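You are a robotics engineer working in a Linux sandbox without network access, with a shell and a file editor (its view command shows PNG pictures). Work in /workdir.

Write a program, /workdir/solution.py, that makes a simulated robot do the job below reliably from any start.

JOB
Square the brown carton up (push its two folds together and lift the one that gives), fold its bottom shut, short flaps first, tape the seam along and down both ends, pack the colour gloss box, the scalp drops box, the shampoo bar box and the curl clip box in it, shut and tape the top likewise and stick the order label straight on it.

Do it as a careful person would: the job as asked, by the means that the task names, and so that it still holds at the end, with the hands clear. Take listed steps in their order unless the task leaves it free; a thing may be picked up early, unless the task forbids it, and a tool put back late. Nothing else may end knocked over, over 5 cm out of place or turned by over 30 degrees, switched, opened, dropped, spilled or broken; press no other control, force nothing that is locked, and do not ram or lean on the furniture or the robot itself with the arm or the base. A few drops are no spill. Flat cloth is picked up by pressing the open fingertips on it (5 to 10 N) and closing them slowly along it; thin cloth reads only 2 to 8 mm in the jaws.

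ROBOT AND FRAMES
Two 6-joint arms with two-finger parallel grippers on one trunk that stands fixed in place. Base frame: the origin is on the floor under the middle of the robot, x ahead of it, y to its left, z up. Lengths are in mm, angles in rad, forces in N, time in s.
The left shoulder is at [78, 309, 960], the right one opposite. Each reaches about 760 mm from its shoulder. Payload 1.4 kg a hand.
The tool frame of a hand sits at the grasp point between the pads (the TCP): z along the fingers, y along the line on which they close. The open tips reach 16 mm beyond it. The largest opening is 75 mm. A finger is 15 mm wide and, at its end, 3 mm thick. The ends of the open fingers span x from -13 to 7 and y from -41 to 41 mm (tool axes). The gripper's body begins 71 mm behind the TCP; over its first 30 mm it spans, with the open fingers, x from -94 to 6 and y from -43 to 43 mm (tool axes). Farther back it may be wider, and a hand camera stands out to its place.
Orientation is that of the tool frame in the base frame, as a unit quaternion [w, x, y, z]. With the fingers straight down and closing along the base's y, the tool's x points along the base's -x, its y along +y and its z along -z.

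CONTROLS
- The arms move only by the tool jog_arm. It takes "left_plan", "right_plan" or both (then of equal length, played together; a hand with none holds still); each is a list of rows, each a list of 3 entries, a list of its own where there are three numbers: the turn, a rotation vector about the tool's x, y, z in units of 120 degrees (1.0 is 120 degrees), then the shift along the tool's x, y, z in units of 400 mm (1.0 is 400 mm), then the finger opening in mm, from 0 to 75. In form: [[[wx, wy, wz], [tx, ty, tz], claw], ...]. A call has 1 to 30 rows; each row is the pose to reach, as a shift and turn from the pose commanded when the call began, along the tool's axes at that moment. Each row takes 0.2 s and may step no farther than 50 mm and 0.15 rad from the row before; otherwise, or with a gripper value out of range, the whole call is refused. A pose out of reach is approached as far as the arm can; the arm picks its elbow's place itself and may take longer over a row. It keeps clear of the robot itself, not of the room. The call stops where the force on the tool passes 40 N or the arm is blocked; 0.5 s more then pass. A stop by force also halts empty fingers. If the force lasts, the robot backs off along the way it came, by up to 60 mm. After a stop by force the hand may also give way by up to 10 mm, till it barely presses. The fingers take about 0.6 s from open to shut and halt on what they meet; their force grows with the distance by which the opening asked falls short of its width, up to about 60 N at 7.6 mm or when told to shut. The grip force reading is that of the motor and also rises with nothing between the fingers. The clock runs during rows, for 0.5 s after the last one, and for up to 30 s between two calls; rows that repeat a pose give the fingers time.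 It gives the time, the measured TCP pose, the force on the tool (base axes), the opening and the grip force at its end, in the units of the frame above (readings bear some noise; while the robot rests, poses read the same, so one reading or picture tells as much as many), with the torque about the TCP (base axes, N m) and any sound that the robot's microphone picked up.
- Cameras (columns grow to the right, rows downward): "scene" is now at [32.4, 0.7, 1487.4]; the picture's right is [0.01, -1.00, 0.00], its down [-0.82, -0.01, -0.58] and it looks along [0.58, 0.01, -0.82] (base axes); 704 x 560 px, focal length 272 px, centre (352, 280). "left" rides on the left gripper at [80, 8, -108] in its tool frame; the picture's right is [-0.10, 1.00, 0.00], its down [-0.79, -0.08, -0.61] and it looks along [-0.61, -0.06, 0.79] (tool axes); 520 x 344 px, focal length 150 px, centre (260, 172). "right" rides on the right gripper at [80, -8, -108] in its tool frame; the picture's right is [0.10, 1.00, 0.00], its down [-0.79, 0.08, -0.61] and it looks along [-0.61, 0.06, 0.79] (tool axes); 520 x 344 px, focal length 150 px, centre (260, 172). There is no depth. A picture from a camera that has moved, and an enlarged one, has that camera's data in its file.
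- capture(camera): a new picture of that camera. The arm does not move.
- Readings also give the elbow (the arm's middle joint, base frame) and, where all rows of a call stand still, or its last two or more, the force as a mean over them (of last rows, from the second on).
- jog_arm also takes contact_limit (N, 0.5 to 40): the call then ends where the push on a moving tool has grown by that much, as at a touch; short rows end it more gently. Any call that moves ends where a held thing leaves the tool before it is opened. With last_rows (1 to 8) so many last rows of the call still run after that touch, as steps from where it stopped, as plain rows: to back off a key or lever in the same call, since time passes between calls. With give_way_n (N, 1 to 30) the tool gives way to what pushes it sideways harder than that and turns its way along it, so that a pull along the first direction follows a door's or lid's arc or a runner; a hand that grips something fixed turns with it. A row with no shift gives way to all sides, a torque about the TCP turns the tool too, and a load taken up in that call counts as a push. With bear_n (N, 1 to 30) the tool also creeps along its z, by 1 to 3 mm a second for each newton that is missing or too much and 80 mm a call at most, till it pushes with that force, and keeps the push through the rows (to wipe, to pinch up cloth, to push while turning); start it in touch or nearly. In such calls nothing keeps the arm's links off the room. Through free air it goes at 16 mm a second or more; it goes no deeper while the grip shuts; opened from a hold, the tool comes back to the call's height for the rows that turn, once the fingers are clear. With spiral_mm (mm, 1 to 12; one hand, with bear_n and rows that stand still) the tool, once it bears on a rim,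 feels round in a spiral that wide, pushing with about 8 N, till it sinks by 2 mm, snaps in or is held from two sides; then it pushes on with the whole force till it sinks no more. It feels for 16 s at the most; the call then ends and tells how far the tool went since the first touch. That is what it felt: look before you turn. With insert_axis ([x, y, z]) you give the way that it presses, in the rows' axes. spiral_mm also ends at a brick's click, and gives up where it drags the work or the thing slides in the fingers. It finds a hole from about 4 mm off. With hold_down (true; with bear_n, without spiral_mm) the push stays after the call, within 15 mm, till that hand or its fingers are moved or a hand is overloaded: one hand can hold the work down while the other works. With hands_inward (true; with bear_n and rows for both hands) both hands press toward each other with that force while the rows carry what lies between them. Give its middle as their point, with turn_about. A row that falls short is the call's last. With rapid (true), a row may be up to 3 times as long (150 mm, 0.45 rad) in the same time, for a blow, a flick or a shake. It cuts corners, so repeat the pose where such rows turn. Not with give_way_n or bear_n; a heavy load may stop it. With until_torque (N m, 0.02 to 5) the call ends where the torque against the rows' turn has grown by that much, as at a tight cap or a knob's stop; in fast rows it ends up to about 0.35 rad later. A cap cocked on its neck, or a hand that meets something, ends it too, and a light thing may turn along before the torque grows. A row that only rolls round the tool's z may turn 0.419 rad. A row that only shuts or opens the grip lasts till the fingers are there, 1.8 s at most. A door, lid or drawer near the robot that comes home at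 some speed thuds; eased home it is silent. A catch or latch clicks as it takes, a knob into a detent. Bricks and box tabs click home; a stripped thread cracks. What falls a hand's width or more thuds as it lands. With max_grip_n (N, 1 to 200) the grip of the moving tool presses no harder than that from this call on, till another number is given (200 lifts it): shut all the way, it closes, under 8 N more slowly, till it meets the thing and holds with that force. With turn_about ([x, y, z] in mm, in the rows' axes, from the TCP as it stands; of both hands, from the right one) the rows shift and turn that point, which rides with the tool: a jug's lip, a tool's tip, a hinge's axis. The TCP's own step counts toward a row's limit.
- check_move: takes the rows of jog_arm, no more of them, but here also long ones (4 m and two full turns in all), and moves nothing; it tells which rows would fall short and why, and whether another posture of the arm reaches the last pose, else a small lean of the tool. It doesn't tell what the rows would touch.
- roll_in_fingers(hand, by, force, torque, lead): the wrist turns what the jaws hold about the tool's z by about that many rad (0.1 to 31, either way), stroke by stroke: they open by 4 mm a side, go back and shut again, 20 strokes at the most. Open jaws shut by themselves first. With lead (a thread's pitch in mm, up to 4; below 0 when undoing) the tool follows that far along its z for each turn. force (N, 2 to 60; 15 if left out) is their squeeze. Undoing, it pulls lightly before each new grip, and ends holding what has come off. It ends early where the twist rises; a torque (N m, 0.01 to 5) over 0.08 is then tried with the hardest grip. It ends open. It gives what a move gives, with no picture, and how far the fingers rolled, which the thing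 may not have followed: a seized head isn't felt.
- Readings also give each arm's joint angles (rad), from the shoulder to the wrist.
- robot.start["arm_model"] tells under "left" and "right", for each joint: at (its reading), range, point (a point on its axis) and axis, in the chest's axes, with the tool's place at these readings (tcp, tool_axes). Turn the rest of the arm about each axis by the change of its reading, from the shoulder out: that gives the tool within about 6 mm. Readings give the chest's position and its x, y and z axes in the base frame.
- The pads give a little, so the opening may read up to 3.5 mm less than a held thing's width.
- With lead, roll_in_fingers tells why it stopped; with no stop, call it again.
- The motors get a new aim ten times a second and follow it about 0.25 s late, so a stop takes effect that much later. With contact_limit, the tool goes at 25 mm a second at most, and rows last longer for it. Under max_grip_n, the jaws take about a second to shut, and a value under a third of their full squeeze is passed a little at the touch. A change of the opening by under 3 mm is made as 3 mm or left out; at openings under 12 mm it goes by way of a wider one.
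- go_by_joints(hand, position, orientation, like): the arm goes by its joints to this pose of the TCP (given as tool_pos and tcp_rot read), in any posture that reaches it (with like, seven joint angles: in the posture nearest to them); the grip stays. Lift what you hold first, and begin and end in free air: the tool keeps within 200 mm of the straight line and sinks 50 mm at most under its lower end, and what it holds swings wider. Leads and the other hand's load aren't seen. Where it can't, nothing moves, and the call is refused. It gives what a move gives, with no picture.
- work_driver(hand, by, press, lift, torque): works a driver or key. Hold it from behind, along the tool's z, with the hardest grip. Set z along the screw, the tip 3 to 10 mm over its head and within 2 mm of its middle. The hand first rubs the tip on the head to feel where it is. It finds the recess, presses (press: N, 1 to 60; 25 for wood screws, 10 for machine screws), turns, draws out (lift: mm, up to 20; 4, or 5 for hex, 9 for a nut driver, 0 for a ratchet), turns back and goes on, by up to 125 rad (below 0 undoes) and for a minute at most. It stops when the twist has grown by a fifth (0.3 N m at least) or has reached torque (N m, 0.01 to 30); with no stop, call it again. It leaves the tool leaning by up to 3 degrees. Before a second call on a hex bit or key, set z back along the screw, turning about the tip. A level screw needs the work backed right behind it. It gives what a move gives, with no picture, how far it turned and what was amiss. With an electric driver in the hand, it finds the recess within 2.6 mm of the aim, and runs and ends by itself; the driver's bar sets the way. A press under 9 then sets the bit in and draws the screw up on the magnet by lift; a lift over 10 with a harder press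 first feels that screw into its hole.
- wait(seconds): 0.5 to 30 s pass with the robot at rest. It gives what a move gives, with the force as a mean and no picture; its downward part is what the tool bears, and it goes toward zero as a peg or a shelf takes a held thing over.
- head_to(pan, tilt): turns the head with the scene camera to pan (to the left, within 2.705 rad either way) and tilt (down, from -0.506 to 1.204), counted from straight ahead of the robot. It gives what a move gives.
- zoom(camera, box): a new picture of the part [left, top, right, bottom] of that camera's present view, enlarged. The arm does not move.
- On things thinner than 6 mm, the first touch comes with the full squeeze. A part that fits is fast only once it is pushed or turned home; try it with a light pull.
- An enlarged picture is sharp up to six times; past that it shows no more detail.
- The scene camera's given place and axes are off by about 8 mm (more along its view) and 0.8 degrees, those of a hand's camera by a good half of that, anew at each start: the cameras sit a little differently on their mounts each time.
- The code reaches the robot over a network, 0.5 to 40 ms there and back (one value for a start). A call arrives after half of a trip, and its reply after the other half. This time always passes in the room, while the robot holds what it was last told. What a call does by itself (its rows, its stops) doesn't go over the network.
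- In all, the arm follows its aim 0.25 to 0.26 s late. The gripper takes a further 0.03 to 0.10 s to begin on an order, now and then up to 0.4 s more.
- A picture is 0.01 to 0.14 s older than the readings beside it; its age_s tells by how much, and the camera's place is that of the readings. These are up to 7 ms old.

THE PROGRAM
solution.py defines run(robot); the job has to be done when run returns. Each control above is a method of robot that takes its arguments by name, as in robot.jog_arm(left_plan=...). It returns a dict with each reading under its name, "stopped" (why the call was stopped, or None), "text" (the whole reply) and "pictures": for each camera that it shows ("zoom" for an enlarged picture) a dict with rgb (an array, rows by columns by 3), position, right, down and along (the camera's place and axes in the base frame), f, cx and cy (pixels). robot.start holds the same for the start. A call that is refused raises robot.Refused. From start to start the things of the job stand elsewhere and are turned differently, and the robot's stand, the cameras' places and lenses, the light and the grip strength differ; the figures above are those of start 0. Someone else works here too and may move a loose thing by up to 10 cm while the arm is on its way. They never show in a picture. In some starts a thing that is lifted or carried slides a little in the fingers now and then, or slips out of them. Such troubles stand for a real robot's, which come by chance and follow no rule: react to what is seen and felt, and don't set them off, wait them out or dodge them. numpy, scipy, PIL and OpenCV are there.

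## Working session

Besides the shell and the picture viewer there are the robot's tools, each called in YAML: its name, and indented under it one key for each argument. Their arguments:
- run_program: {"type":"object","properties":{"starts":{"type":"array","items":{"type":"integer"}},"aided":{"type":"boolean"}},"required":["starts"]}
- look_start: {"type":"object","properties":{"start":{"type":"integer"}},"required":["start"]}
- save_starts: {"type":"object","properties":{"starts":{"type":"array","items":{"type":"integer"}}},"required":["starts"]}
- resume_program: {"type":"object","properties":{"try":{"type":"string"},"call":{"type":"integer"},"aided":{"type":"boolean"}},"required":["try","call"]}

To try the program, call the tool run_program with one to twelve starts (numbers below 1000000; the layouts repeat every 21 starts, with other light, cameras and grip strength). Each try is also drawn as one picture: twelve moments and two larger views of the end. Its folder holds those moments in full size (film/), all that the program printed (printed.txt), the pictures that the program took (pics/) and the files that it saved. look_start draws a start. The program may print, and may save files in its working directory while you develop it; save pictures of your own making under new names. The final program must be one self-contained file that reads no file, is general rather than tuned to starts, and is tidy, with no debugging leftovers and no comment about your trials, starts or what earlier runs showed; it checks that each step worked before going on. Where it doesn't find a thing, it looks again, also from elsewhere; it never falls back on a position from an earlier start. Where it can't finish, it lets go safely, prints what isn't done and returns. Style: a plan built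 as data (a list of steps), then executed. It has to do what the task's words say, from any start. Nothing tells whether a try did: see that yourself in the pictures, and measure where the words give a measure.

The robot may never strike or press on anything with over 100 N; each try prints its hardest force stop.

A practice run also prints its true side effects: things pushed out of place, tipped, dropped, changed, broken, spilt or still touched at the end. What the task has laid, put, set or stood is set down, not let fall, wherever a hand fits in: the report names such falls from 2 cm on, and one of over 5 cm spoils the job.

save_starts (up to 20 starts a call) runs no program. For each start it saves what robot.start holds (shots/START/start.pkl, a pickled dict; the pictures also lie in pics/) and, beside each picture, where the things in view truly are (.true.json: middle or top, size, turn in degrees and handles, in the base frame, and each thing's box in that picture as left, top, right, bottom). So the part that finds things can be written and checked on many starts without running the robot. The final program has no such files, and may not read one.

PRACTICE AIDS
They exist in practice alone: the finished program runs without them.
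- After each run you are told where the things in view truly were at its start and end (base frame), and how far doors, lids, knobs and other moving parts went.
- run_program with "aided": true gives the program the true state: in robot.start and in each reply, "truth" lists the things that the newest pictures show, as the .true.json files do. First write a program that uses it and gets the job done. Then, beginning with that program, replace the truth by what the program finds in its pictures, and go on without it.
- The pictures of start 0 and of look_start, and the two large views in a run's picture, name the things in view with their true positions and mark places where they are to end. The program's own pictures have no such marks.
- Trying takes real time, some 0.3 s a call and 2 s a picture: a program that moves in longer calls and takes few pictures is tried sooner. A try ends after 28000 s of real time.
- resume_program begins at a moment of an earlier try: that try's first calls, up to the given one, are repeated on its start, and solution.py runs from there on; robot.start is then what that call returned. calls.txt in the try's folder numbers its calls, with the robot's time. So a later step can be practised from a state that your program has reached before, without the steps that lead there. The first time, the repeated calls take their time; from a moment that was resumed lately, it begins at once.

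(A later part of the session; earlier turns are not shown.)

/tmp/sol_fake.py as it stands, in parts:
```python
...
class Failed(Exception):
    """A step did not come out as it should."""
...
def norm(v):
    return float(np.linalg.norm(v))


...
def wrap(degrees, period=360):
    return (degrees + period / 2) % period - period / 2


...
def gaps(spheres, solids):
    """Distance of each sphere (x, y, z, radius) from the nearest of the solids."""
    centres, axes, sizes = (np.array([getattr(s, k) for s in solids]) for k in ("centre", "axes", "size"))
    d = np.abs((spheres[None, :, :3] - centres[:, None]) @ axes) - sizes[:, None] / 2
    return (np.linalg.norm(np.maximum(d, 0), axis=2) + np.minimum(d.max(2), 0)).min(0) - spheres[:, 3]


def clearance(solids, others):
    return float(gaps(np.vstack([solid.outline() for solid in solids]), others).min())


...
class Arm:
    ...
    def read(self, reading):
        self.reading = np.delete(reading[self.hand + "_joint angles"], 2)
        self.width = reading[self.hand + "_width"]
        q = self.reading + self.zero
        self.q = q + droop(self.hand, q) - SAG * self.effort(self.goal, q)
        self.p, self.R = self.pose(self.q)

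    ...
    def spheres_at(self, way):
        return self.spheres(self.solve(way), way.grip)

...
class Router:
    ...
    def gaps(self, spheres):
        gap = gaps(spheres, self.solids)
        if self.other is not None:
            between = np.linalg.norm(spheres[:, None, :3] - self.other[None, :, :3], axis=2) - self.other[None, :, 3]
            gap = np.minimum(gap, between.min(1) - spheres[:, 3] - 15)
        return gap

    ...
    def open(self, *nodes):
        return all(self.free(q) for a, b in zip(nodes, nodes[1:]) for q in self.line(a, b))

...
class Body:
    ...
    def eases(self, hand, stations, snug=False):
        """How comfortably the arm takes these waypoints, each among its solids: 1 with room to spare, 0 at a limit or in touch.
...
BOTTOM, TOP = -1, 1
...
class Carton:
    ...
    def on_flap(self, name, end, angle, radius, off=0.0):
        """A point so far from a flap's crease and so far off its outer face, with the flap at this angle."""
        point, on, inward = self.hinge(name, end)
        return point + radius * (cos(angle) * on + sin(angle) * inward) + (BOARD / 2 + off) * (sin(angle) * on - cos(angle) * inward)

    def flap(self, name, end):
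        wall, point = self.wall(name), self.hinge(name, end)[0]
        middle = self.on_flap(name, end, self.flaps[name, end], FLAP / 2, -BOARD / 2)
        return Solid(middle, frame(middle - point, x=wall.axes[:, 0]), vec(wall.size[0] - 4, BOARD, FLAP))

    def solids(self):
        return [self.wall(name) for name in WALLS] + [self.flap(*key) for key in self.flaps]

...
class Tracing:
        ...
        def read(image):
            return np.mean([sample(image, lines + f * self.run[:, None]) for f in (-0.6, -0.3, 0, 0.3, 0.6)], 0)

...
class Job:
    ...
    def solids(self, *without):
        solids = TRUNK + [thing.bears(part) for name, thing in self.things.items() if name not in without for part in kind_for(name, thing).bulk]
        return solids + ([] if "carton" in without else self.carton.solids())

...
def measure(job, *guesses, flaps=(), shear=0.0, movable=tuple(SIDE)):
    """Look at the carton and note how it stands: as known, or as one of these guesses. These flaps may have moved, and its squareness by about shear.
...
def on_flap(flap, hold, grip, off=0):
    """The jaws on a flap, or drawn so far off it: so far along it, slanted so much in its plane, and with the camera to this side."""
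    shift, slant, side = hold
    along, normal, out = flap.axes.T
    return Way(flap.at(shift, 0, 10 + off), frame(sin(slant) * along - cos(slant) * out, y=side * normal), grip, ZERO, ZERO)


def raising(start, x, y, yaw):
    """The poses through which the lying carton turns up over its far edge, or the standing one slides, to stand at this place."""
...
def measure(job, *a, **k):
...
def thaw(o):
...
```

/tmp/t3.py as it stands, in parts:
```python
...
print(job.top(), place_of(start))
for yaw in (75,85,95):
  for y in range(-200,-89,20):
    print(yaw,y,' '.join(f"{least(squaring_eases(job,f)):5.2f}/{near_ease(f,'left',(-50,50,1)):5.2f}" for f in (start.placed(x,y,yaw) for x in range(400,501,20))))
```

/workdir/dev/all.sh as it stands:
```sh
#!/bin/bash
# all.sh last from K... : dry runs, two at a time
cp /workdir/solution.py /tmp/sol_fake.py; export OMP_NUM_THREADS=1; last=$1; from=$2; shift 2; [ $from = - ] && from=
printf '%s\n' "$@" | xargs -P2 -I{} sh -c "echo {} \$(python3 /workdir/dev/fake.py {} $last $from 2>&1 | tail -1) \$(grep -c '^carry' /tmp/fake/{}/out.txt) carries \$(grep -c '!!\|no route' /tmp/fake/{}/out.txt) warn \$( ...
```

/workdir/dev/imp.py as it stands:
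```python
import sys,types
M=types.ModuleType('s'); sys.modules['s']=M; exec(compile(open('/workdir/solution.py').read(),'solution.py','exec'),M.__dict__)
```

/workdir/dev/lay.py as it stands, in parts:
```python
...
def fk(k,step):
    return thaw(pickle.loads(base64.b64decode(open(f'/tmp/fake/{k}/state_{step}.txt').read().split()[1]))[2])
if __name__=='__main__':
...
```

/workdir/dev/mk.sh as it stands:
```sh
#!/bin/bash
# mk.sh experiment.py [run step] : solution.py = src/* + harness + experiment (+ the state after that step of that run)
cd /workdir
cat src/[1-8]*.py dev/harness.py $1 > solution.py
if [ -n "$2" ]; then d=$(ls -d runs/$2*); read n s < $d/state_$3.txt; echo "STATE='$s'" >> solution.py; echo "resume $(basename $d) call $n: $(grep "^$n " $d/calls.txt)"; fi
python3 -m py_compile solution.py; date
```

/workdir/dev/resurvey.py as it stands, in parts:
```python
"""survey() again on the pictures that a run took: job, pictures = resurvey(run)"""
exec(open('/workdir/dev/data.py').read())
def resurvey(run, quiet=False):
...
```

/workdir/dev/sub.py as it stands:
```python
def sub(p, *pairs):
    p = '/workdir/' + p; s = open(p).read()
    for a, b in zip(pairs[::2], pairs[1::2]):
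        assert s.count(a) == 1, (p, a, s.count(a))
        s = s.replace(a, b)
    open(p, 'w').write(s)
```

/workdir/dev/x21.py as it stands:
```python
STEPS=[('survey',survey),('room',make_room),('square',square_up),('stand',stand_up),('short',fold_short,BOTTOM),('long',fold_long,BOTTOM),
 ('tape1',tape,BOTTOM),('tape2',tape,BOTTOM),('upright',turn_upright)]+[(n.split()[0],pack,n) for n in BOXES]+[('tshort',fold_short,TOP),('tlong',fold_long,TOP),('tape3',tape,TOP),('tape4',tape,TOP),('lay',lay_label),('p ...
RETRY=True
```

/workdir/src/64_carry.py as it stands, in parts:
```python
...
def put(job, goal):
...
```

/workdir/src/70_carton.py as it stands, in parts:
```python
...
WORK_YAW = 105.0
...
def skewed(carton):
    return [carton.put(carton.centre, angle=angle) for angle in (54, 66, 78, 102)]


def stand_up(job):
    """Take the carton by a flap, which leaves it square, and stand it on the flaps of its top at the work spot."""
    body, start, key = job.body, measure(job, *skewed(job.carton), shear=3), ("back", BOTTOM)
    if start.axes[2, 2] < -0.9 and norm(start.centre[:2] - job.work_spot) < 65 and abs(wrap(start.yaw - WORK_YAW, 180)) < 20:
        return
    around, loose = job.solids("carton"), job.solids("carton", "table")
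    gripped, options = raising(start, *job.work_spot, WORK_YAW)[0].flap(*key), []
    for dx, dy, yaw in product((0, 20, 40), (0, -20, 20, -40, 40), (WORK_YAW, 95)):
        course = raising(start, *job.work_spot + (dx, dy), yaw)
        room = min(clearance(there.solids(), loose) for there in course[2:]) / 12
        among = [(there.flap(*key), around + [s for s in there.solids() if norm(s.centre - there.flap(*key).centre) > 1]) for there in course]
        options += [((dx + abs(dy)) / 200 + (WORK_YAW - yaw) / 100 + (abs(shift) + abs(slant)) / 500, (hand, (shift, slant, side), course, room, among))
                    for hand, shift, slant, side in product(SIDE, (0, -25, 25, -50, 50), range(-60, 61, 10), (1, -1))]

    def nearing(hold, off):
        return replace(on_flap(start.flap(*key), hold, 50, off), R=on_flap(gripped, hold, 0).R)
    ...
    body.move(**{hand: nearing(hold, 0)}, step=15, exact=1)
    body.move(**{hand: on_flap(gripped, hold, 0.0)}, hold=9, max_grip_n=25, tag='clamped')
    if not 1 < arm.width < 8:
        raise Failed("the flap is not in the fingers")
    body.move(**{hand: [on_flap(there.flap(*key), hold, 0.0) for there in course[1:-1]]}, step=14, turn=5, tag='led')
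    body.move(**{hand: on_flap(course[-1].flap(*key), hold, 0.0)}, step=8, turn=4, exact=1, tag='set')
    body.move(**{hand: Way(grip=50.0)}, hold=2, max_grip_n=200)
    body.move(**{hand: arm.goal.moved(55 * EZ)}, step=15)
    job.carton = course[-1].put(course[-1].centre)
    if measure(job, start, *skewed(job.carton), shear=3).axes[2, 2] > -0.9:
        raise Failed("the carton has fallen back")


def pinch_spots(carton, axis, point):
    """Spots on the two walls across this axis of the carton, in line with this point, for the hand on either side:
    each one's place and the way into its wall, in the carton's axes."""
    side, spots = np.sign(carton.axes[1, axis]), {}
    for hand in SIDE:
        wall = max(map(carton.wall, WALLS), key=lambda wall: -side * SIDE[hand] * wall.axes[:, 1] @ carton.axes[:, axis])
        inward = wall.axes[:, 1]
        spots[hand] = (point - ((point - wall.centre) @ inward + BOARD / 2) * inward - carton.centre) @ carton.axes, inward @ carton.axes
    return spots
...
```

```bash
cd /workdir; cat src/20_arms.py
```

```text
# ---------------------------------------------------------------- the arms

SIDE = {"left": 1, "right": -1}
OTHER = {"left": "right", "right": "left"}
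DOWN = np.diag([-1.0, 1.0, -1.0])
LOW = vec(-2.583, -1.536, 0.30, -1.536, 0.035, -2.059)
HIGH = vec(3.019, 2.059, 3.054, 1.536, 3.107, 2.059)
STIFFNESS = vec(80, 80, 80, 10, 10, 10)
FRICTION = np.radians([0.42, 1.3, 1.3, 1.4, 1.0, 0.7])
SAG = np.radians([0.04, 0.06, 0.06, 0.5, 0.9, 0.9])
UPPER_ARM, FOREARM, FOREARM_RISE = 264.0, np.hypot(245, 60), np.arctan2(60, 245)
STRETCH = 515.0
TIP = 16.0
OPEN = 75.0


def shoulder_of(hand):
    return vec(60, 300 * SIDE[hand], 960)


def inverse(hand, p, R):
    """Joint angles for a tool pose, or for the nearest one to which the arm stretches."""
    s = SIDE[hand]
    z = R[:, 2]
    w = p - 166.3 * z - 44 * R[:, 0] - shoulder_of(hand)
    yaw = np.arctan2(w[1], w[0])
    out, across = vec(np.cos(yaw), np.sin(yaw), 0), vec(-np.sin(yaw), np.cos(yaw), 0)
    pitch = np.arctan2(-z[2], z @ out)
    r, h = np.hypot(w[0], w[1]) - 20 - 74 * np.cos(pitch), w[2] + 74 * np.sin(pitch)
    r, h = vec(r, h) * min(1, STRETCH / np.hypot(r, h))
    span = np.hypot(r, h)
    shoulder = np.arctan2(r, h) - np.arccos(np.clip((UPPER_ARM**2 + span**2 - FOREARM**2) / (2 * UPPER_ARM * span), -1, 1))
    fore = FOREARM_RISE - np.arctan2(h - UPPER_ARM * np.cos(shoulder), r - UPPER_ARM * np.sin(shoulder))
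    elbow = fore - shoulder + np.pi / 2
    x0 = -np.sin(pitch) * out - np.cos(pitch) * EZ
    roll = np.arctan2(-R[:, 1] @ x0, R[:, 0] @ x0)
    return vec(-s * yaw, shoulder, elbow, pitch - fore, np.pi / 2 + s * np.arcsin(np.clip(z @ across, -1, 1)), -s * roll)


def turn_about(axis, angle):
    R, i, j = np.eye(3), (axis + 1) % 3, (axis + 2) % 3
    R[i, i] = R[j, j] = np.cos(angle)
    R[j, i] = np.sin(angle)
    R[i, j] = -R[j, i]
    return R


def chain(hand, q):
    """Tool position and axes, and a point on and the direction of each joint's axis."""
    s = SIDE[hand]
    R0 = turn_about(2, -s * q[0])
    R1 = R0 @ turn_about(1, q[1])
    R2 = R1 @ turn_about(1, q[2] - np.pi / 2)
    R3 = R2 @ turn_about(1, q[3])
    R4 = R3 @ turn_about(2, s * (q[4] - np.pi / 2))
    R5 = R4 @ turn_about(0, -s * q[5])
    base = shoulder_of(hand)
    shoulder = base + 20 * R0[:, 0]
    elbow = shoulder + UPPER_ARM * R1[:, 2]
    wrist = elbow + R2 @ vec(245, 0, 60)
    hub = wrist + 74 * R3[:, 0]
    tcp = hub + R5 @ vec(166.3, 0, -44)
    axes = np.array([-s * EZ, R0[:, 1], R0[:, 1], R0[:, 1], s * R3[:, 2], -s * R4[:, 0]])
    return tcp, np.column_stack([-R5[:, 2], R5[:, 1], R5[:, 0]]), np.array([base, shoulder, elbow, wrist, hub, hub]), axes


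def jacobian(hand, q):
    tcp, _, points, axes = chain(hand, q)
    return np.vstack([np.cross(axes, tcp - points).T / 1000, axes.T])


def droop(hand, q):
    """How far the gears, behind the readings, give way to the arm's own weight."""
    tcp, R, points, axes = chain(hand, q)
    centres = [*(points[1:4] + points[2:5]) / 2, tcp + R @ vec(-40, 0, -110)]
    torque = np.zeros(6)
    for centre, weight, joints in zip(centres, (12.8, 9.8, 4.4, 7.4), (2, 3, 4, 6)):
        torque[:joints] += (axes * np.cross((centre - points) / 1000, -weight * EZ)).sum(1)[:joints]
    return SAG * torque


@dataclass
class Way:
    """A waypoint: TCP position, tool axes, opening, and the force and torque to exert there. None keeps the last."""
    p: np.ndarray = None
    R: np.ndarray = None
    grip: float = None
    force: np.ndarray = None
    torque: np.ndarray = None

    def after(self, last):
        return replace(last, **{k: v for k, v in vars(self).items() if v is not None})

    def toward(self, other, f):
        R = self.R @ Rotation.from_rotvec(rotvec(self.R.T @ other.R) * f).as_matrix()
        return Way(self.p + f * (other.p - self.p), R, other.grip,
                   self.force + f * (other.force - self.force), self.torque + f * (other.torque - self.torque))

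    def moved(self, shift, force=None):
        return replace(self, p=self.p + shift, force=self.force if force is None else force)

    @property
    def tip(self):
        return self.p + TIP * self.R[:, 2]


def tip_at(point, R, grip=0.0, force=ZERO):
    return Way(point - TIP * R[:, 2], R, grip, force, np.cross(TIP * R[:, 2], force) / 1000)


def touching(point, way, R, push=0.0):
    """The shut fingertips' foremost corner on a face, pushing this way into it; a push under 0 is a gap of so many mm."""
    corner = vec(-2.5, 0, 0) + vec(6.5, 3, 0) * np.clip(5 * way @ R, -1, 1)
    return tip_at(point - R @ corner - max(-push, 0) * way, R, force=max(push, 0) * way)


@dataclass
class Load:
    """What a hand holds, in tool axes: its weight, its centre of mass and spheres that wrap it."""
    weight: float = 0.0
    centre: np.ndarray = field(default_factory=lambda: ZERO)
    spheres: np.ndarray = field(default_factory=lambda: np.empty((0, 4)))


@lru_cache(maxsize=None)
def hand_spheres(hand, grip):
    """Spheres that wrap the fingers (from the tips on), the gripper and its camera, in tool axes."""
    finger = [(-3, 2, 11, 6), (-3, 3, 0, 8), (-5, 5, -15, 10), (-6, 7, -34, 12), (-24, 7, -38, 11), (-8, 11, -56, 15), (-34, 11, -58, 15), (-60, 9, -63, 12)]
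    fingers = [(x, s * (grip / 2 + y), z, r) for x, y, z, r in finger for s in (1, -1)]
    body = [(x, y, -88, 22) for x in (-76, -44, -12) for y in (-26, 0, 26)]
    motor = [(-44, 0, -125, 36), (-44, 0, -166, 40)]
    camera = [(80, 8 * SIDE[hand], -108, 20), (52, 4 * SIDE[hand], -112, 14), (22, 0, -112, 16)]
    return np.array(fingers + body + motor + camera, float)


class Arm:
    """One arm's true state, and what its soft joints must be told to get where they should be.

    Apart from what they sag, its true joint angles lie by zero off their readings, and the whole arm by shift off its drawing.
    """

    def __init__(self, hand, reading):
        self.hand, self.zero, self.shift = hand, np.zeros(6), ZERO
        self.sense = np.zeros(6, int)
        self.load = Load()
        self.goal = Way(None, DOWN, OPEN, ZERO, ZERO)
        self.read(reading)
        self.command = self.reading.copy()
        self.relax()

    def relax(self):
        """Aim at where the tool is, with no push, and forget what was learnt about friction."""
        self.goal = Way(self.p, self.R, self.goal.grip, ZERO, ZERO)
        self.band = np.array([-FRICTION, FRICTION])

    def read(self, reading):
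        self.reading = np.delete(reading[self.hand + "_joint angles"], 2)
        self.width = reading[self.hand + "_width"]
        q = self.reading + self.zero
        self.q = q + droop(self.hand, q) - SAG * self.effort(self.goal, q)
        self.p, self.R = self.pose(self.q)

    def pose(self, q):
        p, R = chain(self.hand, q)[:2]
        return p + self.shift, R

    def solve(self, way):
        return inverse(self.hand, way.p - self.shift, way.R)

    def margin(self, way):
        """How far the joint nearest to a limit is from it at this waypoint; 50 mm short of full stretch count as a radian."""
        q = self.solve(way)
        span = (UPPER_ARM + FOREARM) * np.cos((q[2] - FOREARM_RISE) / 2)
        return float(min((q - self.zero - LOW).min(), (HIGH + self.zero - q).min(), (STRETCH - 0.5 - span) / 50))

    @property
    def tip(self):
        return self.p + TIP * self.R[:, 2]

    @property
    def tool(self):
        return Solid(self.p, self.R, ZERO)

    def spheres(self, q, grip, loaded=True):
        tcp, R, (_, shoulder, elbow, wrist, hub, _), axes = chain(self.hand, q)
        local = np.vstack([hand_spheres(self.hand, round(grip)), (self.load if loaded else Load()).spheres])
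        motor = [(*(wrist + f * (hub - wrist) + 65 * SIDE[self.hand] * axes[4]), 45) for f in (1.15, 0.55)]
        forearm = [(*(wrist + f * (elbow - wrist)), r) for f, r in ((0, 54), (0.25, 46), (0.5, 48), (0.75, 58), (1, 58))]
        upper_arm = [(*(elbow + f * (shoulder - elbow)), 55) for f in (0.25, 0.5)]
        return np.vstack([np.column_stack([tcp + local[:, :3] @ R.T, local[:, 3]]), motor, forearm, upper_arm]) + np.r_[self.shift, 0]

    def spheres_at(self, way):
        return self.spheres(self.solve(way), way.grip)

    def effort(self, way, q):
        """The joints' torques that bear the load and exert the force wanted."""
        up = self.load.weight * EZ
        return jacobian(self.hand, q).T @ np.r_[way.force + up, way.torque + np.cross(way.R @ self.load.centre / 1000, up)]

    def lead(self, way, q):
        """By how much a command must differ from the true joint angles, were there no friction."""
        return self.effort(way, q) * (1 / STIFFNESS + SAG) - droop(self.hand, q) - self.zero

    def commands(self, ways):
        """Joint commands that lead the waypoints by what friction and force take."""
        at, out = self.q.copy(), []
        for way in ways:
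            q = self.solve(way)
            moves = np.abs(q - at) > 0.0015
            self.sense = np.where(moves, np.sign(q - at), self.sense).astype(int)
            at = np.where(moves, q, at)
            friction = np.where(self.sense > 0, self.band[1], np.where(self.sense < 0, self.band[0], 0))
            out.append(np.clip(at + friction + self.lead(way, q), LOW + 0.015, HIGH - 0.015))
        return out

    def learn(self, before):
        """After a move through free air: take the lag of each joint that slid as its friction."""
        lag = self.command - self.q - self.lead(self.goal, self.q)
        short = (self.solve(self.goal) - self.q) * self.sense > 0
        for j, sense in enumerate(self.sense):
            if sense and (short[j] or abs(self.q[j] - before[j]) > 0.003):
                self.band[int(sense > 0), j] = sense * np.clip(sense * lag[j], 0, 2.2 * FRICTION[j])

    def miss(self):
        return norm(self.p - self.goal.p), np.degrees(norm(rotvec(self.R.T @ self.goal.R)))


def apart(a, b):
    """The gap between two sets of spheres."""
    return float((np.linalg.norm(a[:, None, :3] - b[None, :, :3], axis=2) - a[:, None, 3] - b[None, :, 3]).min())


class Router:
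    """Finds a way through free air for one arm, in joint space."""
    STRIDE = 0.06
    ROOM = vec(0.15, 0.15, 0.45, 0.12, 0.25, 0.12)

    def __init__(self, arm, goal, solids, other=None):
        self.arm, self.solids, self.other = arm, solids, other
        self.clear = 28.0
        self.grips = {arm.goal.grip, goal.grip}
        self.start, self.end = arm.solve(arm.goal), arm.solve(goal)
        self.ends = [(s[:, :3], self.gaps(s)) for s in map(self.spheres, (self.start, self.end))]

    def spheres(self, q):
        return np.vstack([self.arm.spheres(q, grip) for grip in self.grips])

    def gaps(self, spheres):
        gap = gaps(spheres, self.solids)
        if self.other is not None:
            between = np.linalg.norm(spheres[:, None, :3] - self.other[None, :, :3], axis=2) - self.other[None, :, 3]
            gap = np.minimum(gap, between.min(1) - spheres[:, 3] - 15)
        return gap

    def free(self, q):
        """Clear of everything; near either end of the way, by as little as the end itself is."""
        spheres = self.spheres(q)
        need = np.min([gap - 4 + 0.15 * np.linalg.norm(spheres[:, :3] - at, axis=1) for at, gap in self.ends], 0)
        return bool((self.gaps(spheres) >= np.minimum(need, self.clear)).all())

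    def within(self, q):
        """Well off the joints' limits and off full stretch."""
        return np.clip(q, LOW + self.arm.zero + self.ROOM, HIGH + self.arm.zero - self.ROOM * vec(1, 1, 0.3, 1, 1, 1))

    def line(self, a, b):
        n = int(np.abs(b - a).max() / self.STRIDE) + 1
        return [a + (b - a) * k / n for k in range(1, n + 1)]

    def open(self, *nodes):
        return all(self.free(q) for a, b in zip(nodes, nodes[1:]) for q in self.line(a, b))

    def retreats(self, q):
        """Postures that lie a clear stretch up or back from this one."""
        p, R = self.arm.pose(q)
        shifts = [d * r for r in (50, 110, 180) for d in (EZ, -R[:, 2], unit(EZ - R[:, 2]))]
        postures = (self.within(self.arm.solve(Way(p + shift, R))) for shift in shifts)
        return [q] + [r for r in postures if self.open(q, r)]

    def nodes(self):
        if self.open(self.start, self.end):
            return [self.start, self.end]
        firsts, lasts = self.retreats(self.start), self.retreats(self.end)

        def length(vias):
            return np.abs(np.diff([self.start, *vias, self.end], axis=0)).max(1).sum()

        for vias in sorted(product(firsts, lasts), key=length)[:40]:
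            if self.open(*vias):
                return [self.start, *vias, self.end]
        rng = np.random.default_rng(0)
        for spread in np.linspace(0.2, 1.0, 250):
            a, b = firsts[rng.integers(len(firsts))], lasts[rng.integers(len(lasts))]
            via = self.within(a + rng.random() * (b - a) + spread * rng.normal(size=6) * vec(0.7, 0.6, 0.6, 0.8, 0.6, 0.4))
            if self.free(via) and self.open(a, via, b):
                return [self.start, a, via, b, self.end]
        return None

    def path(self):
        nodes = self.nodes()
        if nodes is None:
            self.clear = 10.0
            nodes = self.nodes()
        return nodes and [q for a, b in zip(nodes, nodes[1:]) if norm(b - a) > 1e-6 for q in self.line(a, b)] + [self.end]


class Body:
    """Moves the two arms."""

    def __init__(self, robot):
        self.robot = robot
        self.last = robot.start
        self.arms = {hand: Arm(hand, self.last) for hand in SIDE}
        self.left, self.right = self.arms["left"], self.arms["right"]

    def take(self, reply):
        self.last = reply
        for arm in self.arms.values():
            arm.read(reply)
        return reply

    def spheres(self):
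        return np.vstack([arm.spheres(arm.q, arm.width, loaded=False) for arm in self.arms.values()])

    def wait(self, seconds):
        self.take(self.robot.wait(seconds=seconds))

    def play(self, rows, **options):
        """Send joint commands with openings, cut up to suit the limits of a row and of a call."""
        def told(h, q):
            return chain(h, q)[:2]

        poses = {h: [told(h, self.arms[h].command) + (None, self.arms[h].command)] for h in rows}
        for row in zip(*rows.values()):
            parts = 1
            for h, (q, _) in zip(rows, row):
                (p, R), (p0, R0) = told(h, q), poses[h][-1][:2]
                parts = max(parts, int(norm(p - p0) / 46) + 1, int(norm(rotvec(R0.T @ R)) / 0.14) + 1)
            for h, (q, grip) in zip(rows, row):
                poses[h] += [told(h, part) + (grip, part) for part in np.linspace(poses[h][-1][3], q, parts + 1)[1:]]
        done, total = 0, len(poses[next(iter(rows))]) - 1
        while done < total:
            end = done + 1
            while end < min(done + 30, total) and all(np.trace(ps[done][1].T @ ps[end + 1][1]) > -0.5 for ps in poses.values()):
                end += 1
            plans = {}
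            for h, ps in poses.items():
                p0, R0 = ps[done][:2]
                plans[h + "_plan"] = [[(rotvec(R0.T @ R) / np.radians(120)).tolist(), (R0.T @ (p - p0) / 400).tolist(), float(grip)]
                                      for p, R, grip, _ in ps[done + 1:end + 1]]
            reply = self.take(self.robot.jog_arm(**plans, **options))
            cut_short = reply["stopped"] or "out of reach" in reply["text"]
            for h, ps in poses.items():
                self.arms[h].command = self.arms[h].reading.copy() if cut_short else ps[end][3]
            if cut_short:
                raise Failed("a hand has run into something or lost its hold") if reply["stopped"] else Crowded("the arms are in each other's way")
            done = end

    def move(self, left=None, right=None, step=35, turn=7, hold=0, exact=0, **options):
        """Straight from waypoint to waypoint, by at most step and turn a row; with exact, set right at the end so many times."""
        paths = {}
        for h, ways in (("left", left), ("right", right)):
            if ways is not None:
                paths[h] = [self.arms[h].goal]
                for way in ways if isinstance(ways, list) else [ways]:
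                    paths[h].append(way.after(paths[h][-1]))
        fine = {h: [] for h in paths}
        for i in range(1, max(map(len, paths.values()))):
            legs = {h: (path[min(i - 1, len(path) - 1)], path[min(i, len(path) - 1)]) for h, path in paths.items()}
            n = max(int(max(norm(b.p - a.p) / step, np.degrees(norm(rotvec(a.R.T @ b.R))) / turn, norm(b.force - a.force) / 3) - 1e-6) + 1
                    for a, b in legs.values())
            for h, (a, b) in legs.items():
                fine[h] += [a.toward(b, k / n) for k in range(1, n + 1)]
        for _ in range(exact + 1):
            before, rows = {h: self.arms[h].q.copy() for h in fine}, {}
            for h, ways in fine.items():
                ways = ways + ways[-1:] * max(hold, 2 if exact else 0)
                rows[h] = list(zip(self.arms[h].commands(ways), (way.grip for way in ways)))
                self.arms[h].goal = ways[-1]
            self.play(rows, **options)
            for h in fine:
                if exact and self.arms[h].miss()[0] < 20 and self.arms[h].margin(self.arms[h].goal) > 0.02:
                    self.arms[h].learn(before[h])
            if all(off < 1.5 and turned < 0.7 for off, turned in (self.arms[h].miss() for h in fine)):
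                break
            fine = {h: ways[-1:] for h, ways in fine.items()}

    def back_off(self, hand, solids):
        """Up and back from the work, whichever way keeps the hand clearest of it and of the other arm."""
        arm, other = self.arms[hand], self.arms[OTHER[hand]]
        beside = other.spheres_at(other.goal)

        def room(shift):
            ways = [arm.goal.moved(f * shift) for f in (0.15, 0.3, 0.5, 0.75, 1)]
            return sum(np.minimum(gaps(arm.spheres_at(way), solids), 10).sum() + min(apart(arm.spheres_at(way), beside), 45)
                       + 200 * min(arm.margin(way) - 0.05, 0) for way in ways) + shift[2] / 10

        if gaps(arm.spheres_at(arm.goal), solids).min() < 20 or apart(arm.spheres_at(arm.goal), beside) < 40:
            ways = [way for way in map(unit, grid((-2, 3, 1), (-2, 3, 1), (1, 4, 2))) if way @ arm.R[:, 2] < 0]
            self.move(**{hand: arm.goal.moved(max((70 * way for way in ways), key=room))}, step=12)

    def follow(self, paths, goals, exact):
        """Along paths in joint space, all ending together."""
        n = max(len(path) for path in paths.values()) * 2 // 3 + 1
        ways = {}
        for h, path in paths.items():
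            ways[h] = [Way(*self.arms[h].pose(path[int(np.ceil(len(path) * k / n)) - 1]), goals[h].grip if 3 * k > n else None, ZERO, ZERO)
                       for k in range(1, n)] + [goals[h]]
        self.move(**ways, step=46, turn=8)
        for h in paths:
            self.remind(h)
        if any(self.arms[h].miss()[0] > 45 for h in paths):
            raise Failed("an arm was held up on its way")
        if exact:
            self.move(**{h: Way() for h in paths}, exact=exact)

    def remind(self, hand):
        """Give the arm its command as a whole, since rows only tell it how far to go on."""
        q = self.arms[hand].command
        p, R = chain(hand, q)[:2]
        with suppress(self.robot.Refused):
            self.take(self.robot.go_by_joints(hand=hand, position=p.tolist(), like=np.insert(q, 2, 0).tolist(),
                                              orientation=np.roll(Rotation.from_matrix(R).as_quat(), 1).tolist()))

    def halt(self, hand):
        """Stay where the hand is, and stop pushing."""
        arm = self.arms[hand]
        arm.command = arm.reading.copy()
        self.remind(hand)
        arm.relax()

    def routes(self, solids, goals):
        """The legs that take the hands to their goals, each a path for one hand or, where they stay well apart, for both."""
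        if len(goals) == 2:
            paths = {h: Router(self.arms[h], goals[h], solids).path() for h in goals}
            if all(paths.values()) and all(apart(*(self.arms[h].spheres(path[int(f * (len(path) - 1))], goals[h].grip) for h, path in paths.items())) > 70
                                           for f in np.linspace(0, 1, 25)):
                return [paths]
        for order in (list(goals), list(goals)[::-1])[:len(goals)]:
            there, legs = {h: arm.spheres_at(arm.goal) for h, arm in self.arms.items()}, []
            for h in order:
                legs.append({h: Router(self.arms[h], goals[h], solids, there[OTHER[h]]).path()})
                there[h] = self.arms[h].spheres_at(goals[h])
            if all(path for leg in legs for path in leg.values()):
                return legs
        raise Crowded("no free way for the arm")

    def travel(self, solids, exact=0, **goals):
        """Through free air, round the solids and round each other; hands that are hemmed in back off first."""
        goals = {h: way.after(replace(self.arms[h].goal, force=ZERO, torque=ZERO)) for h, way in goals.items()}
        for last_try in (False, False, True):
            try:
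                for paths in self.routes(solids, goals):
                    self.follow(paths, goals, exact)
                return
            except Crowded:
                if last_try:
                    raise
            for hand in goals:
                self.halt(hand)
            for hand in goals:
                with suppress(Crowded):
                    self.back_off(hand, solids)

    def eases(self, hand, stations, snug=False):
        """How comfortably the arm takes these waypoints, each among its solids: 1 with room to spare, 0 at a limit or in touch.

        The fingertips may touch, and the rest of the fingers needs less room than the hand; in a snug place, hardly any.
        """
        arm = self.arms[hand]
        for way, _ in stations:
            yield arm.margin(way) / 0.3
        for way, solids in stations:
            gap = gaps(arm.spheres(arm.solve(way), way.grip, loaded=False), solids)
            yield min(gap[6:16].min() / 12 + 0.8 * snug, gap[16:].min() / 25)
```

```bash
cd /workdir; grep -n "def best_of" -A24 src/10_geometry.py; cat dev/sub.py
```

```text
173:def best_of(options, checks, enough=np.inf):
174-    """The best of some (cost, option) pairs, and its ease: the least that its checks give, 1 at most. An option is worth its ease less its cost.
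175-
176-    The checks are drawn one by one, and no more of them once the option cannot win; the first option that is easy enough ends the search.
177-    """
178-    best, easy, worth = None, -np.inf, -np.inf
179-    for cost, option in sorted(options, key=lambda pair: pair[0]):
180-        if 1 - cost <= worth or easy >= enough:
181-            break
182-        ease = 1.0
183-        for value in checks(option):
184-            ease = min(ease, value)
185-            if ease - cost <= worth:
186-                break
187-        else:
188-            best, easy, worth = option, ease, ease - cost
189-    return best, easy
190-
191-
def sub(p, *pairs):
    p = '/workdir/' + p; s = open(p).read()
    for a, b in zip(pairs[::2], pairs[1::2]):
        assert s.count(a) == 1, (p, a, s.count(a))
        s = s.replace(a, b)
    open(p, 'w').write(s)
```

```bash
cd /workdir; cat > /tmp/e.py <<'EOF'
exec(open('/workdir/dev/sub.py').read())
sub('src/70_carton.py',
'''def stand_up(job):
    """Take the carton by a flap, which leaves it square, and stand it on the flaps of its top at the work spot."""
    body, start, key = job.body, measure(job, *skewed(job.carton), shear=3), ("back", BOTTOM)
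    if start.axes[2, 2] < -0.9 and norm(start.centre[:2] - job.work_spot) < 65 and abs(wrap(start.yaw - WORK_YAW, 180)) < 20:
        return
    around, loose = job.solids("carton"), job.solids("carton", "table")
''','''def lead_by_flap(job, start):
    """Take the open carton by a flap, which leaves it square, and stand it on the flaps of its top: at the work spot, or if it lies, on the way there."""
    body, key, beside = job.body, ("back", BOTTOM), (80, 110) * bool(start.axes[2, 2] > -0.9)
    around, loose = job.solids("carton"), job.solids("carton", "table")
''',
'''product((0, 20, 40), (0, -20, 20, -40, 40), (WORK_YAW, 95)):''','''product((0, 20, 40), (0, -20, 20, -40, 40, *beside), (WORK_YAW, 95)):''',
'''    job.carton = course[-1].put(course[-1].centre)
    if measure(job, start, *skewed(job.carton), shear=3).axes[2, 2] > -0.9:
        raise Failed("the carton has fallen back")
''','''    job.carton = course[-1].put(course[-1].centre)


def stand_up(job):
    before = []
    for _ in range(4):
        start = measure(job, *before, *skewed(job.carton), shear=3)
        if start.axes[2, 2] < -0.9 and norm(start.centre[:2] - job.work_spot) < 65 and abs(wrap(start.yaw - WORK_YAW, 180)) < 20:
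            return
        lead_by_flap(job, start)
        before = [start]
    raise Failed("the carton does not stay standing")
''')
EOF
python3 /tmp/e.py; dev/mk.sh dev/x21.py; time dev/all.sh stand square 1; grep "hold\|aim\|!!" /tmp/fake/1/out.txt | cut -c1-200
```

```text
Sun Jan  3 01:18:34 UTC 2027
1 failed in stand 0 carries 0 warn solution.Failed: no way to stand the carton up
    hand, hold, course, _, _ = feasible(found, "stand the carton up")
real	0m9.376s
user	0m9.133s
sys	0m0.082s
```

```bash
cd /workdir; cat > /tmp/t5.py <<'EOF'
exec(open('/workdir/dev/data.py').read())
import s as S, base64
S.log=lambda *a:None
def st(k,step): return thaw(pickle.loads(base64.b64decode(open(f'/tmp/fake/{k}/state_{step}.txt').read().split()[1]))[2])
job=st(1,'square'); start=job.carton; body=job.body; key=('back',BOTTOM)
around=job.solids('carton'); loose=job.solids('carton','table')
for dx,dy,yaw in product((-20,0,20),(0,40,80,110),(105,90,75)):
  course=raising(start,*job.work_spot+(dx,dy),yaw); gr=course[0].flap(*key)
  room = min(clearance(there.solids(), loose) for there in course[2:]) / 12
  among=[(t.flap(*key), around+[s for s in t.solids() if norm(s.centre-t.flap(*key).centre)>1]) for t in course]
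  rows=[]
  for hand,shift,slant,side in product(['left'],range(-50,76,25),range(0,51,10),(1,)):
    hold=(shift,slant,side)
    palm=gaps(body.arms[hand].spheres_at(on_flap(among[-1][0],hold,4))[16:],[among[-1][0]]).min()/8
    near=[min(body.eases(hand,[(replace(on_flap(start.flap(*key),hold,50,off),R=on_flap(gr,hold,0).R),among[0][1])])) for off in (0,52)]
    way=[min(body.eases(hand,[(on_flap(f,hold,4),s)])) for f,s in among[1:-1]]
    end=[min(body.eases(hand,[(on_flap(among[-1][0],hold,50,off),among[-1][1])])) for off in (0,52)]
    rows.append((min(palm,*near,*way,*end),hand,hold,round(palm,2),np.round(near,2).tolist(),np.round(way,2).tolist(),np.round(end,2).tolist()))
  r=max(rows); print(dx,dy,yaw,round(room,2),round(r[0],2),*r[1:])
EOF
python3 /tmp/t5.py
```

```text
-20 0 105 7.23 -0.03 left (50, 20, 1) 0.32 [1.48, 0.36] [2.01, 2.01, -0.03, -0.03, -0.03] [-0.03, -0.03]
-20 0 90 5.61 -0.03 left (50, 20, 1) 3.17 [1.48, 0.36] [2.01, 2.01, -0.03, -0.03, -0.03] [-0.03, -0.03]
-20 0 75 4.78 -0.03 left (0, 30, 1) 2.87 [0.66, 0.43] [0.53, 0.53, 0.53, -0.03, -0.03] [-0.03, -0.03]
-20 40 105 9.07 -0.03 left (50, 20, 1) 0.67 [1.48, 0.36] [2.01, 2.01, -0.03, -0.03, -0.03] [-0.03, -0.03]
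-20 40 90 8.32 -0.03 left (25, 20, 1) 1.66 [1.28, 0.61] [1.45, 1.45, 1.45, -0.03, -0.03] [-0.03, -0.03]
-20 40 75 7.71 -0.03 left (75, 40, 1) 1.41 [0.83, 0.6] [1.44, 1.44, 1.44, -0.03, -0.03] [-0.03, -0.03]
-20 80 105 8.18 0.17 left (-25, 30, 1) 3.51 [0.48, 0.19] [1.08, 1.08, 1.08, 1.08, 1.08] [1.08, 0.17]
-20 80 90 8.32 -0.03 left (75, 30, 1) 0.83 [1.22, 0.58] [1.98, 1.98, 1.98, -0.03, -0.03] [-0.03, -0.03]
-20 80 75 7.71 -0.03 left (75, 40, 1) 0.62 [0.83, 0.6] [1.44, 1.44, 1.44, -0.03, -0.03] [-0.03, -0.03]
-20 110 105 7.25 0.19 left (-25, 30, 1) 3.51 [0.48, 0.19] [1.08, 1.08, 1.08, 1.08, 1.08] [1.08, 0.96]
-20 110 90 7.71 -0.03 left (75, 20, 1) 1.62 [1.31, 0.04] [1.76, 1.76, 1.76, -0.03, -0.03] [-0.03, -0.03]
-20 110 75 7.71 -0.03 left (75, 30, 1) 1.2 [1.22, 0.58] [1.98, 1.98, 1.98, -0.03, -0.03] [-0.03, -0.03]
0 0 105 6.76 -0.03 left (75, 20, 1) 1.42 [1.31, 0.04] [1.76, 1.76, -0.03, -0.03, -0.03] [-0.03, -0.03]
0 0 90 5.11 -0.03 left (25, 30, 1) 1.72 [0.72, 0.65] [0.56, 0.56, 0.56, -0.03, -0.03] [-0.03, -0.03]
0 0 75 4.28 -0.03 left (0, 30, 1) 4.07 [0.66, 0.43] [0.53, 0.53, 0.53, -0.03, -0.03] [-0.03, -0.03]
0 40 105 8.84 -0.03 left (25, 20, 1) 0.91 [1.28, 0.61] [1.45, 1.45, -0.03, -0.03, -0.03] [-0.03, -0.03]
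0 40 90 8.28 -0.03 left (50, 20, 1) 2.9 [1.48, 0.36] [2.01, 2.01, -0.03, -0.03, -0.03] [-0.03, -0.03]
0 40 75 7.45 -0.03 left (75, 50, 1) 0.44 [0.52, 0.19] [1.29, 1.29, 1.29, -0.03, -0.03] [-0.03, -0.03]
0 80 105 7.82 -0.03 left (25, 20, 1) 1.79 [1.28, 0.61] [1.45, 1.45, 1.37, -0.03, -0.03] [-0.03, -0.03]
0 80 90 8.1 -0.03 left (25, 20, 1) 1.75 [1.28, 0.61] [1.45, 1.45, 1.45, -0.03, -0.03] [-0.03, -0.03]
0 80 75 8.35 -0.03 left (75, 40, 1) 1.19 [0.83, 0.6] [1.44, 1.44, 1.44, -0.03, -0.03] [-0.03, -0.03]
0 110 105 6.62 0.07 left (-25, 30, 1) 3.51 [0.48, 0.19] [1.08, 1.08, 1.08, 1.08, 1.08] [1.08, 0.07]
0 110 90 7.25 -0.03 left (75, 30, 1) 0.8 [1.22, 0.58] [1.98, 1.98, 1.98, -0.03, -0.03] [-0.03, -0.03]
0 110 75 7.69 -0.03 left (75, 40, 1) 0.55 [0.83, 0.6] [1.44, 1.44, 1.44, -0.03, -0.03] [-0.03, -0.03]
20 0 105 6.3 -0.03 left (50, 30, 1) 0.46 [1.03, 0.66] [1.14, 1.14, -0.03, -0.03, -0.03] [-0.03, -0.03]
20 0 90 4.61 -0.03 left (0, 30, 1) 1.96 [0.66, 0.43] [0.53, 0.53, 0.53, -0.03, -0.03] [-0.03, -0.03]
20 0 75 3.79 -0.03 left (0, 30, 1) 5.5 [0.66, 0.43] [0.53, 0.53, 0.53, -0.03, -0.03] [-0.03, -0.03]
20 40 105 8.45 -0.03 left (50, 20, 1) 1.11 [1.48, 0.36] [2.01, 2.01, -0.03, -0.03, -0.03] [-0.03, -0.03]
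20 40 90 7.79 -0.03 left (0, 30, 1) 1.44 [0.66, 0.43] [0.53, 0.53, 0.53, -0.03, -0.03] [-0.03, -0.03]
20 40 75 6.95 -0.03 left (-25, 30, 1) 3.14 [0.48, 0.19] [1.08, 1.08, 1.08, -0.03, -0.03] [-0.03, -0.03]
20 80 105 7.46 -0.03 left (50, 20, 1) 1.0 [1.48, 0.36] [2.01, 2.01, -0.03, -0.03, -0.03] [-0.03, -0.03]
20 80 90 7.69 -0.03 left (75, 40, 1) 0.82 [0.83, 0.6] [1.44, 1.44, 1.44, -0.03, -0.03] [-0.03, -0.03]
20 80 75 8.17 -0.03 left (75, 50, 1) 0.32 [0.52, 0.19] [1.29, 1.29, 1.29, -0.03, -0.03] [-0.03, -0.03]
20 110 105 6.03 -0.03 left (25, 20, 1) 1.87 [1.28, 0.61] [1.45, 1.45, 1.45, -0.03, -0.03] [-0.03, -0.03]
20 110 90 6.51 -0.03 left (25, 20, 1) 1.89 [1.28, 0.61] [1.45, 1.45, 1.45, -0.03, -0.03] [-0.03, -0.03]
20 110 75 7.31 -0.03 left (75, 40, 1) 1.24 [0.83, 0.6] [1.44, 1.44, 1.44, -0.03, -0.03] [-0.03, -0.03]
```

```bash
cd /workdir; for k in 0 2 3 4 5 6 7 8 9 10 11 12 13 14 15 16 17 18 19; do python3 - $k <<'EOF'
import sys,re
k=sys.argv[1]; t=open(f'/tmp/fake/{k}/out.txt').read()
print(k, [l[:90] for l in t.split('\n') if l.startswith(('lay [','hold ','spots'))])
EOF
done
```

```text
0 ['spots [ 480.1 -100. ] [460.1 -24.2] lane 140.76499303981035', 'lay [ 490.6 -277.1   95.1] -> [ 520.6 -227.1   75. ] 1.0', 'hold left (-50, 50, 1) [ 480.1 -100.   105. ] 0.72']
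2 []
3 []
4 ['spots [ 418.7 -150. ] [ 380.  -103.5] lane 61.484201052796436', 'lay [ 400.5 -243.4   94.9] -> [ 420.5 -243.4   75. ] 0.99', 'hold left (-50, 50, 1) [ 418.7 -150.   105. ] 0.79']
5 ['spots [ 424.7 -150. ] [404.7 -82.7] lane 82.34967003899749', 'lay [ 530.  -271.5   90. ] -> [ 480.  -271.5   75. ] 1.0', 'hold left (-50, 50, 1) [ 424.7 -150.   105. ] 0.79']
6 ['spots [ 425.8 -150. ] [405.8 -81.7] lane 83.34434386822062', 'lay [ 478.  -316.9   85.4] -> [ 468.  -266.9   75. ] 1.0', 'hold left (-50, 50, 1) [ 425.8 -150.   105. ] 0.79']
7 ['spots [ 420.7 -150. ] [ 380.  -103.5] lane 125.15020885849862', 'lay [ 388.5 -150.3  108.4] -> [ 448.5 -110.3   95. ] 0.73', 'hold left (-50, 50, 1) [ 420.7 -150.   105. ] 0.66']
8 ['spots [ 436.4 -140. ] [416.4 -71.8] lane 139.483367732664', 'hold left (-25, 50, 1) [ 436.4 -140.   105. ] 0.69']
9 ['spots [ 426.1 -150. ] [406.1 -81.4] lane 83.64934195176073', 'lay [ 526.6 -219.3   89.7] -> [ 486.6 -219.3   75. ] 1.0', 'hold left (-50, 50, 1) [ 426.1 -150.   105. ] 0.79']
10 []
11 ['spots [ 418.2 -150. ] [ 380.  -103.5] lane 61.484201052796436', 'lay [ 429.8 -270.2   89.9] -> [ 409.8 -300.2   75. ] 0.59', 'hold left (-50, 50, 1) [ 418.2 -150.   105. ] 0.79']
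12 ['spots [ 420. -150.] [ 380.  -103.5] lane 65.65723362144982', 'lay [ 437.7 -219.3   89.6] -> [ 407.7 -219.3   75. ] 0.6', 'hold left (-50, 50, 1) [ 420. -150.  105.] 0.79']
13 ['spots [ 420. -150.] [ 380.  -103.5] lane 61.484201052796436', 'lay [ 405.3 -308.9   97.6] -> [ 425.3 -258.9   75. ] 1.0', 'hold left (-50, 50, 1) [ 420. -150.  105.] 0.79']
14 ['spots [ 427.6 -140. ] [407.6 -80. ] lane 84.98335167418105', 'lay [ 524.4 -224.6   95.9] -> [ 524.4 -224.6   75. ] 1.0', 'hold left (-50, 50, 1) [ 427.6 -140.   105. ] 0.79']
15 ['spots [ 419.7 -150. ] [ 380.  -103.5] lane 61.484201052796436', 'hold left (-50, 50, 1) [ 419.7 -150.   105. ] 0.79']
16 ['spots [ 419.1 -150. ] [ 380.  -103.5] lane 61.484201052796436', 'lay [ 449.9 -263.7  117. ] -> [ 449.9 -263.7   75. ] 1.0', 'hold left (-50, 40, 1) [ 419.1 -110.   105. ] 1.0']
17 ['spots [ 418.8 -150. ] [ 380.  -103.5] lane 139.3274986579424', 'lay [ 420.1 -145.6   88.8] -> [460.1 -35.6 100. ] 0.91', 'hold left (-50, 40, 1) [ 418.8 -110.   105. ] 0.45']
18 ['spots [ 432.4 -140. ] [412.4 -75.6] lane 89.40385853216384', 'lay [ 458.6 -227.7   92.5] -> [ 468.6 -207.7   75. ] 0.92', 'hold left (-50, 50, 1) [ 432.4 -140.   105. ] 0.79']
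19 ['spots [ 419.3 -150. ] [ 380.  -103.5] lane 61.484201052796436', 'hold left (-50, 40, 1) [ 419.3 -110.   105. ] 1.0']
```

```bash
cd /workdir; sed -i 's/range(-200,-89,20)/range(-110,11,20)/; s/for yaw in (75,85,95)/for yaw in (75,85,95,105)/' /tmp/t3.py; python3 /tmp/t3.py; grep "^lay\|spots" /tmp/fake/1/out.txt; cp /tmp/fake/1/out.txt /tmp/o1.txt
```

```text
[[ 258.3  953.6]
 [-710.5  486.7]] [ 404.7 -142.5  113.7]
75 -110  0.39/-0.29  0.77/-0.07  0.49/-0.51  0.31/-0.26 -0.02/-0.03 -0.72/ 0.19
75 -90  0.39/-0.42  0.45/-0.16 -0.80/-0.65 -0.67/-0.35 -0.45/-0.09 -0.21/ 0.15
75 -70  0.39/-0.52  0.45/-0.23 -0.90/-0.75 -1.45/-0.40 -1.24/-0.11 -1.02/ 0.14
75 -50  0.39/-0.58  0.41/-0.25 -1.11/-0.80 -2.24/-0.40 -2.09/-0.09 -2.09/ 0.18
75 -30 -0.16/-0.57 -0.53/-0.21 -1.32/-0.74 -0.08/-0.31 -0.55/ 0.01 -0.71/ 0.28
75 -10 -0.89/-0.45 -1.02/-0.08 -0.04/-0.51 -0.71/-0.10 -0.71/ 0.21 -0.71/ 0.47
75 10 -0.71/-0.16 -0.71/-0.50 -0.71/-0.24 -0.77/ 0.03 -0.77/ 0.29 -0.77/ 0.56
85 -110 -0.11/-0.47  0.14/-0.31 -0.13/-0.14 -0.72/-0.45 -1.05/-0.28 -1.55/-0.11
85 -90 -0.11/-0.71  0.21/-0.50  0.05/-0.30 -0.36/-0.11 -0.68/-0.46 -0.72/-0.26
85 -70 -0.11/-0.97  0.21/-0.70  0.21/-0.46  0.21/-0.24 -1.43/-0.03 -2.93/-0.40
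85 -50 -0.11/-1.27  0.34/-0.91  0.32/-0.61 -0.03/-0.35 -0.53/-0.11 -0.66/-0.53
85 -30 -0.11/-1.62  0.34/-1.12  0.52/-0.75 -0.85/-0.44 -0.71/-0.18 -0.76/-0.64
85 -10 -0.11/-2.00 -0.66/-1.31 -0.71/-0.85 -0.71/-0.50 -0.71/-0.21 -0.83/-0.71
85 10 -0.11/-2.37 -0.71/-1.44 -0.71/-0.89 -0.71/-0.50 -0.77/-0.19 -0.90/-0.71
95 -110 -0.40/-0.16 -0.72/-0.10 -0.87/-0.01 -1.22/-0.09 -1.72/-0.02 -1.84/ 0.07
95 -90 -0.60/-0.41 -0.00/-0.32 -0.43/-0.22 -0.70/-0.10 -0.83/-0.23 -0.87/-0.12
95 -70 -0.60/-0.70  0.04/-0.58  0.16/-0.44  0.21/-0.29  0.07/-0.13 -0.36/-0.33
95 -50 -0.60/-1.05 -0.78/-0.87 -0.78/-0.68  0.23/-0.49  0.24/-0.30 -0.78/-0.12
95 -30 -0.60/-1.51 -0.35/-1.22 -0.31/-0.95 -0.17/-0.70 -0.04/-0.47 -0.19/-0.26
95 -10 -0.60/-2.18 -0.71/-1.67 -0.71/-1.26 -0.71/-0.92 -0.71/-0.63 -0.71/-0.38
95 10 -0.60/-3.26 -0.77/-2.26 -0.71/-1.61 -0.71/-1.15 -0.71/-0.79 -0.77/-0.49
105 -110 -0.80/-1.03 -0.87/-0.28 -0.17/ 0.42 -0.60/ 0.47 -0.03/ 0.52 -0.03/ 0.58
105 -90 -0.82/-1.03 -0.05/-0.18 -0.40/ 0.24 -0.50/ 0.27 -0.03/ 0.33 -0.03/ 0.39
105 -70 -0.82/-1.03 -0.05/-0.00  0.21/ 0.02 -0.40/ 0.07 -0.03/ 0.14 -0.03/ 0.19
105 -50 -0.82/-0.25 -0.05/-0.25  0.25/-0.22 -0.11/-0.15 -0.00/-0.06 -0.03/-0.03
105 -30 -0.82/-0.56 -0.05/-0.55  0.08/-0.48 -0.71/-0.38 -0.18/-0.27 -0.03/-0.13
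105 -10 -0.82/-0.96 -0.05/-0.91 -0.35/-0.79 -0.77/-0.65 -0.07/-0.49 -0.03/-0.33
105 10 -0.82/-1.54 -0.05/-1.38 -0.53/-1.18 -0.83/-0.95 -0.03/-0.73 -0.03/-0.52
```

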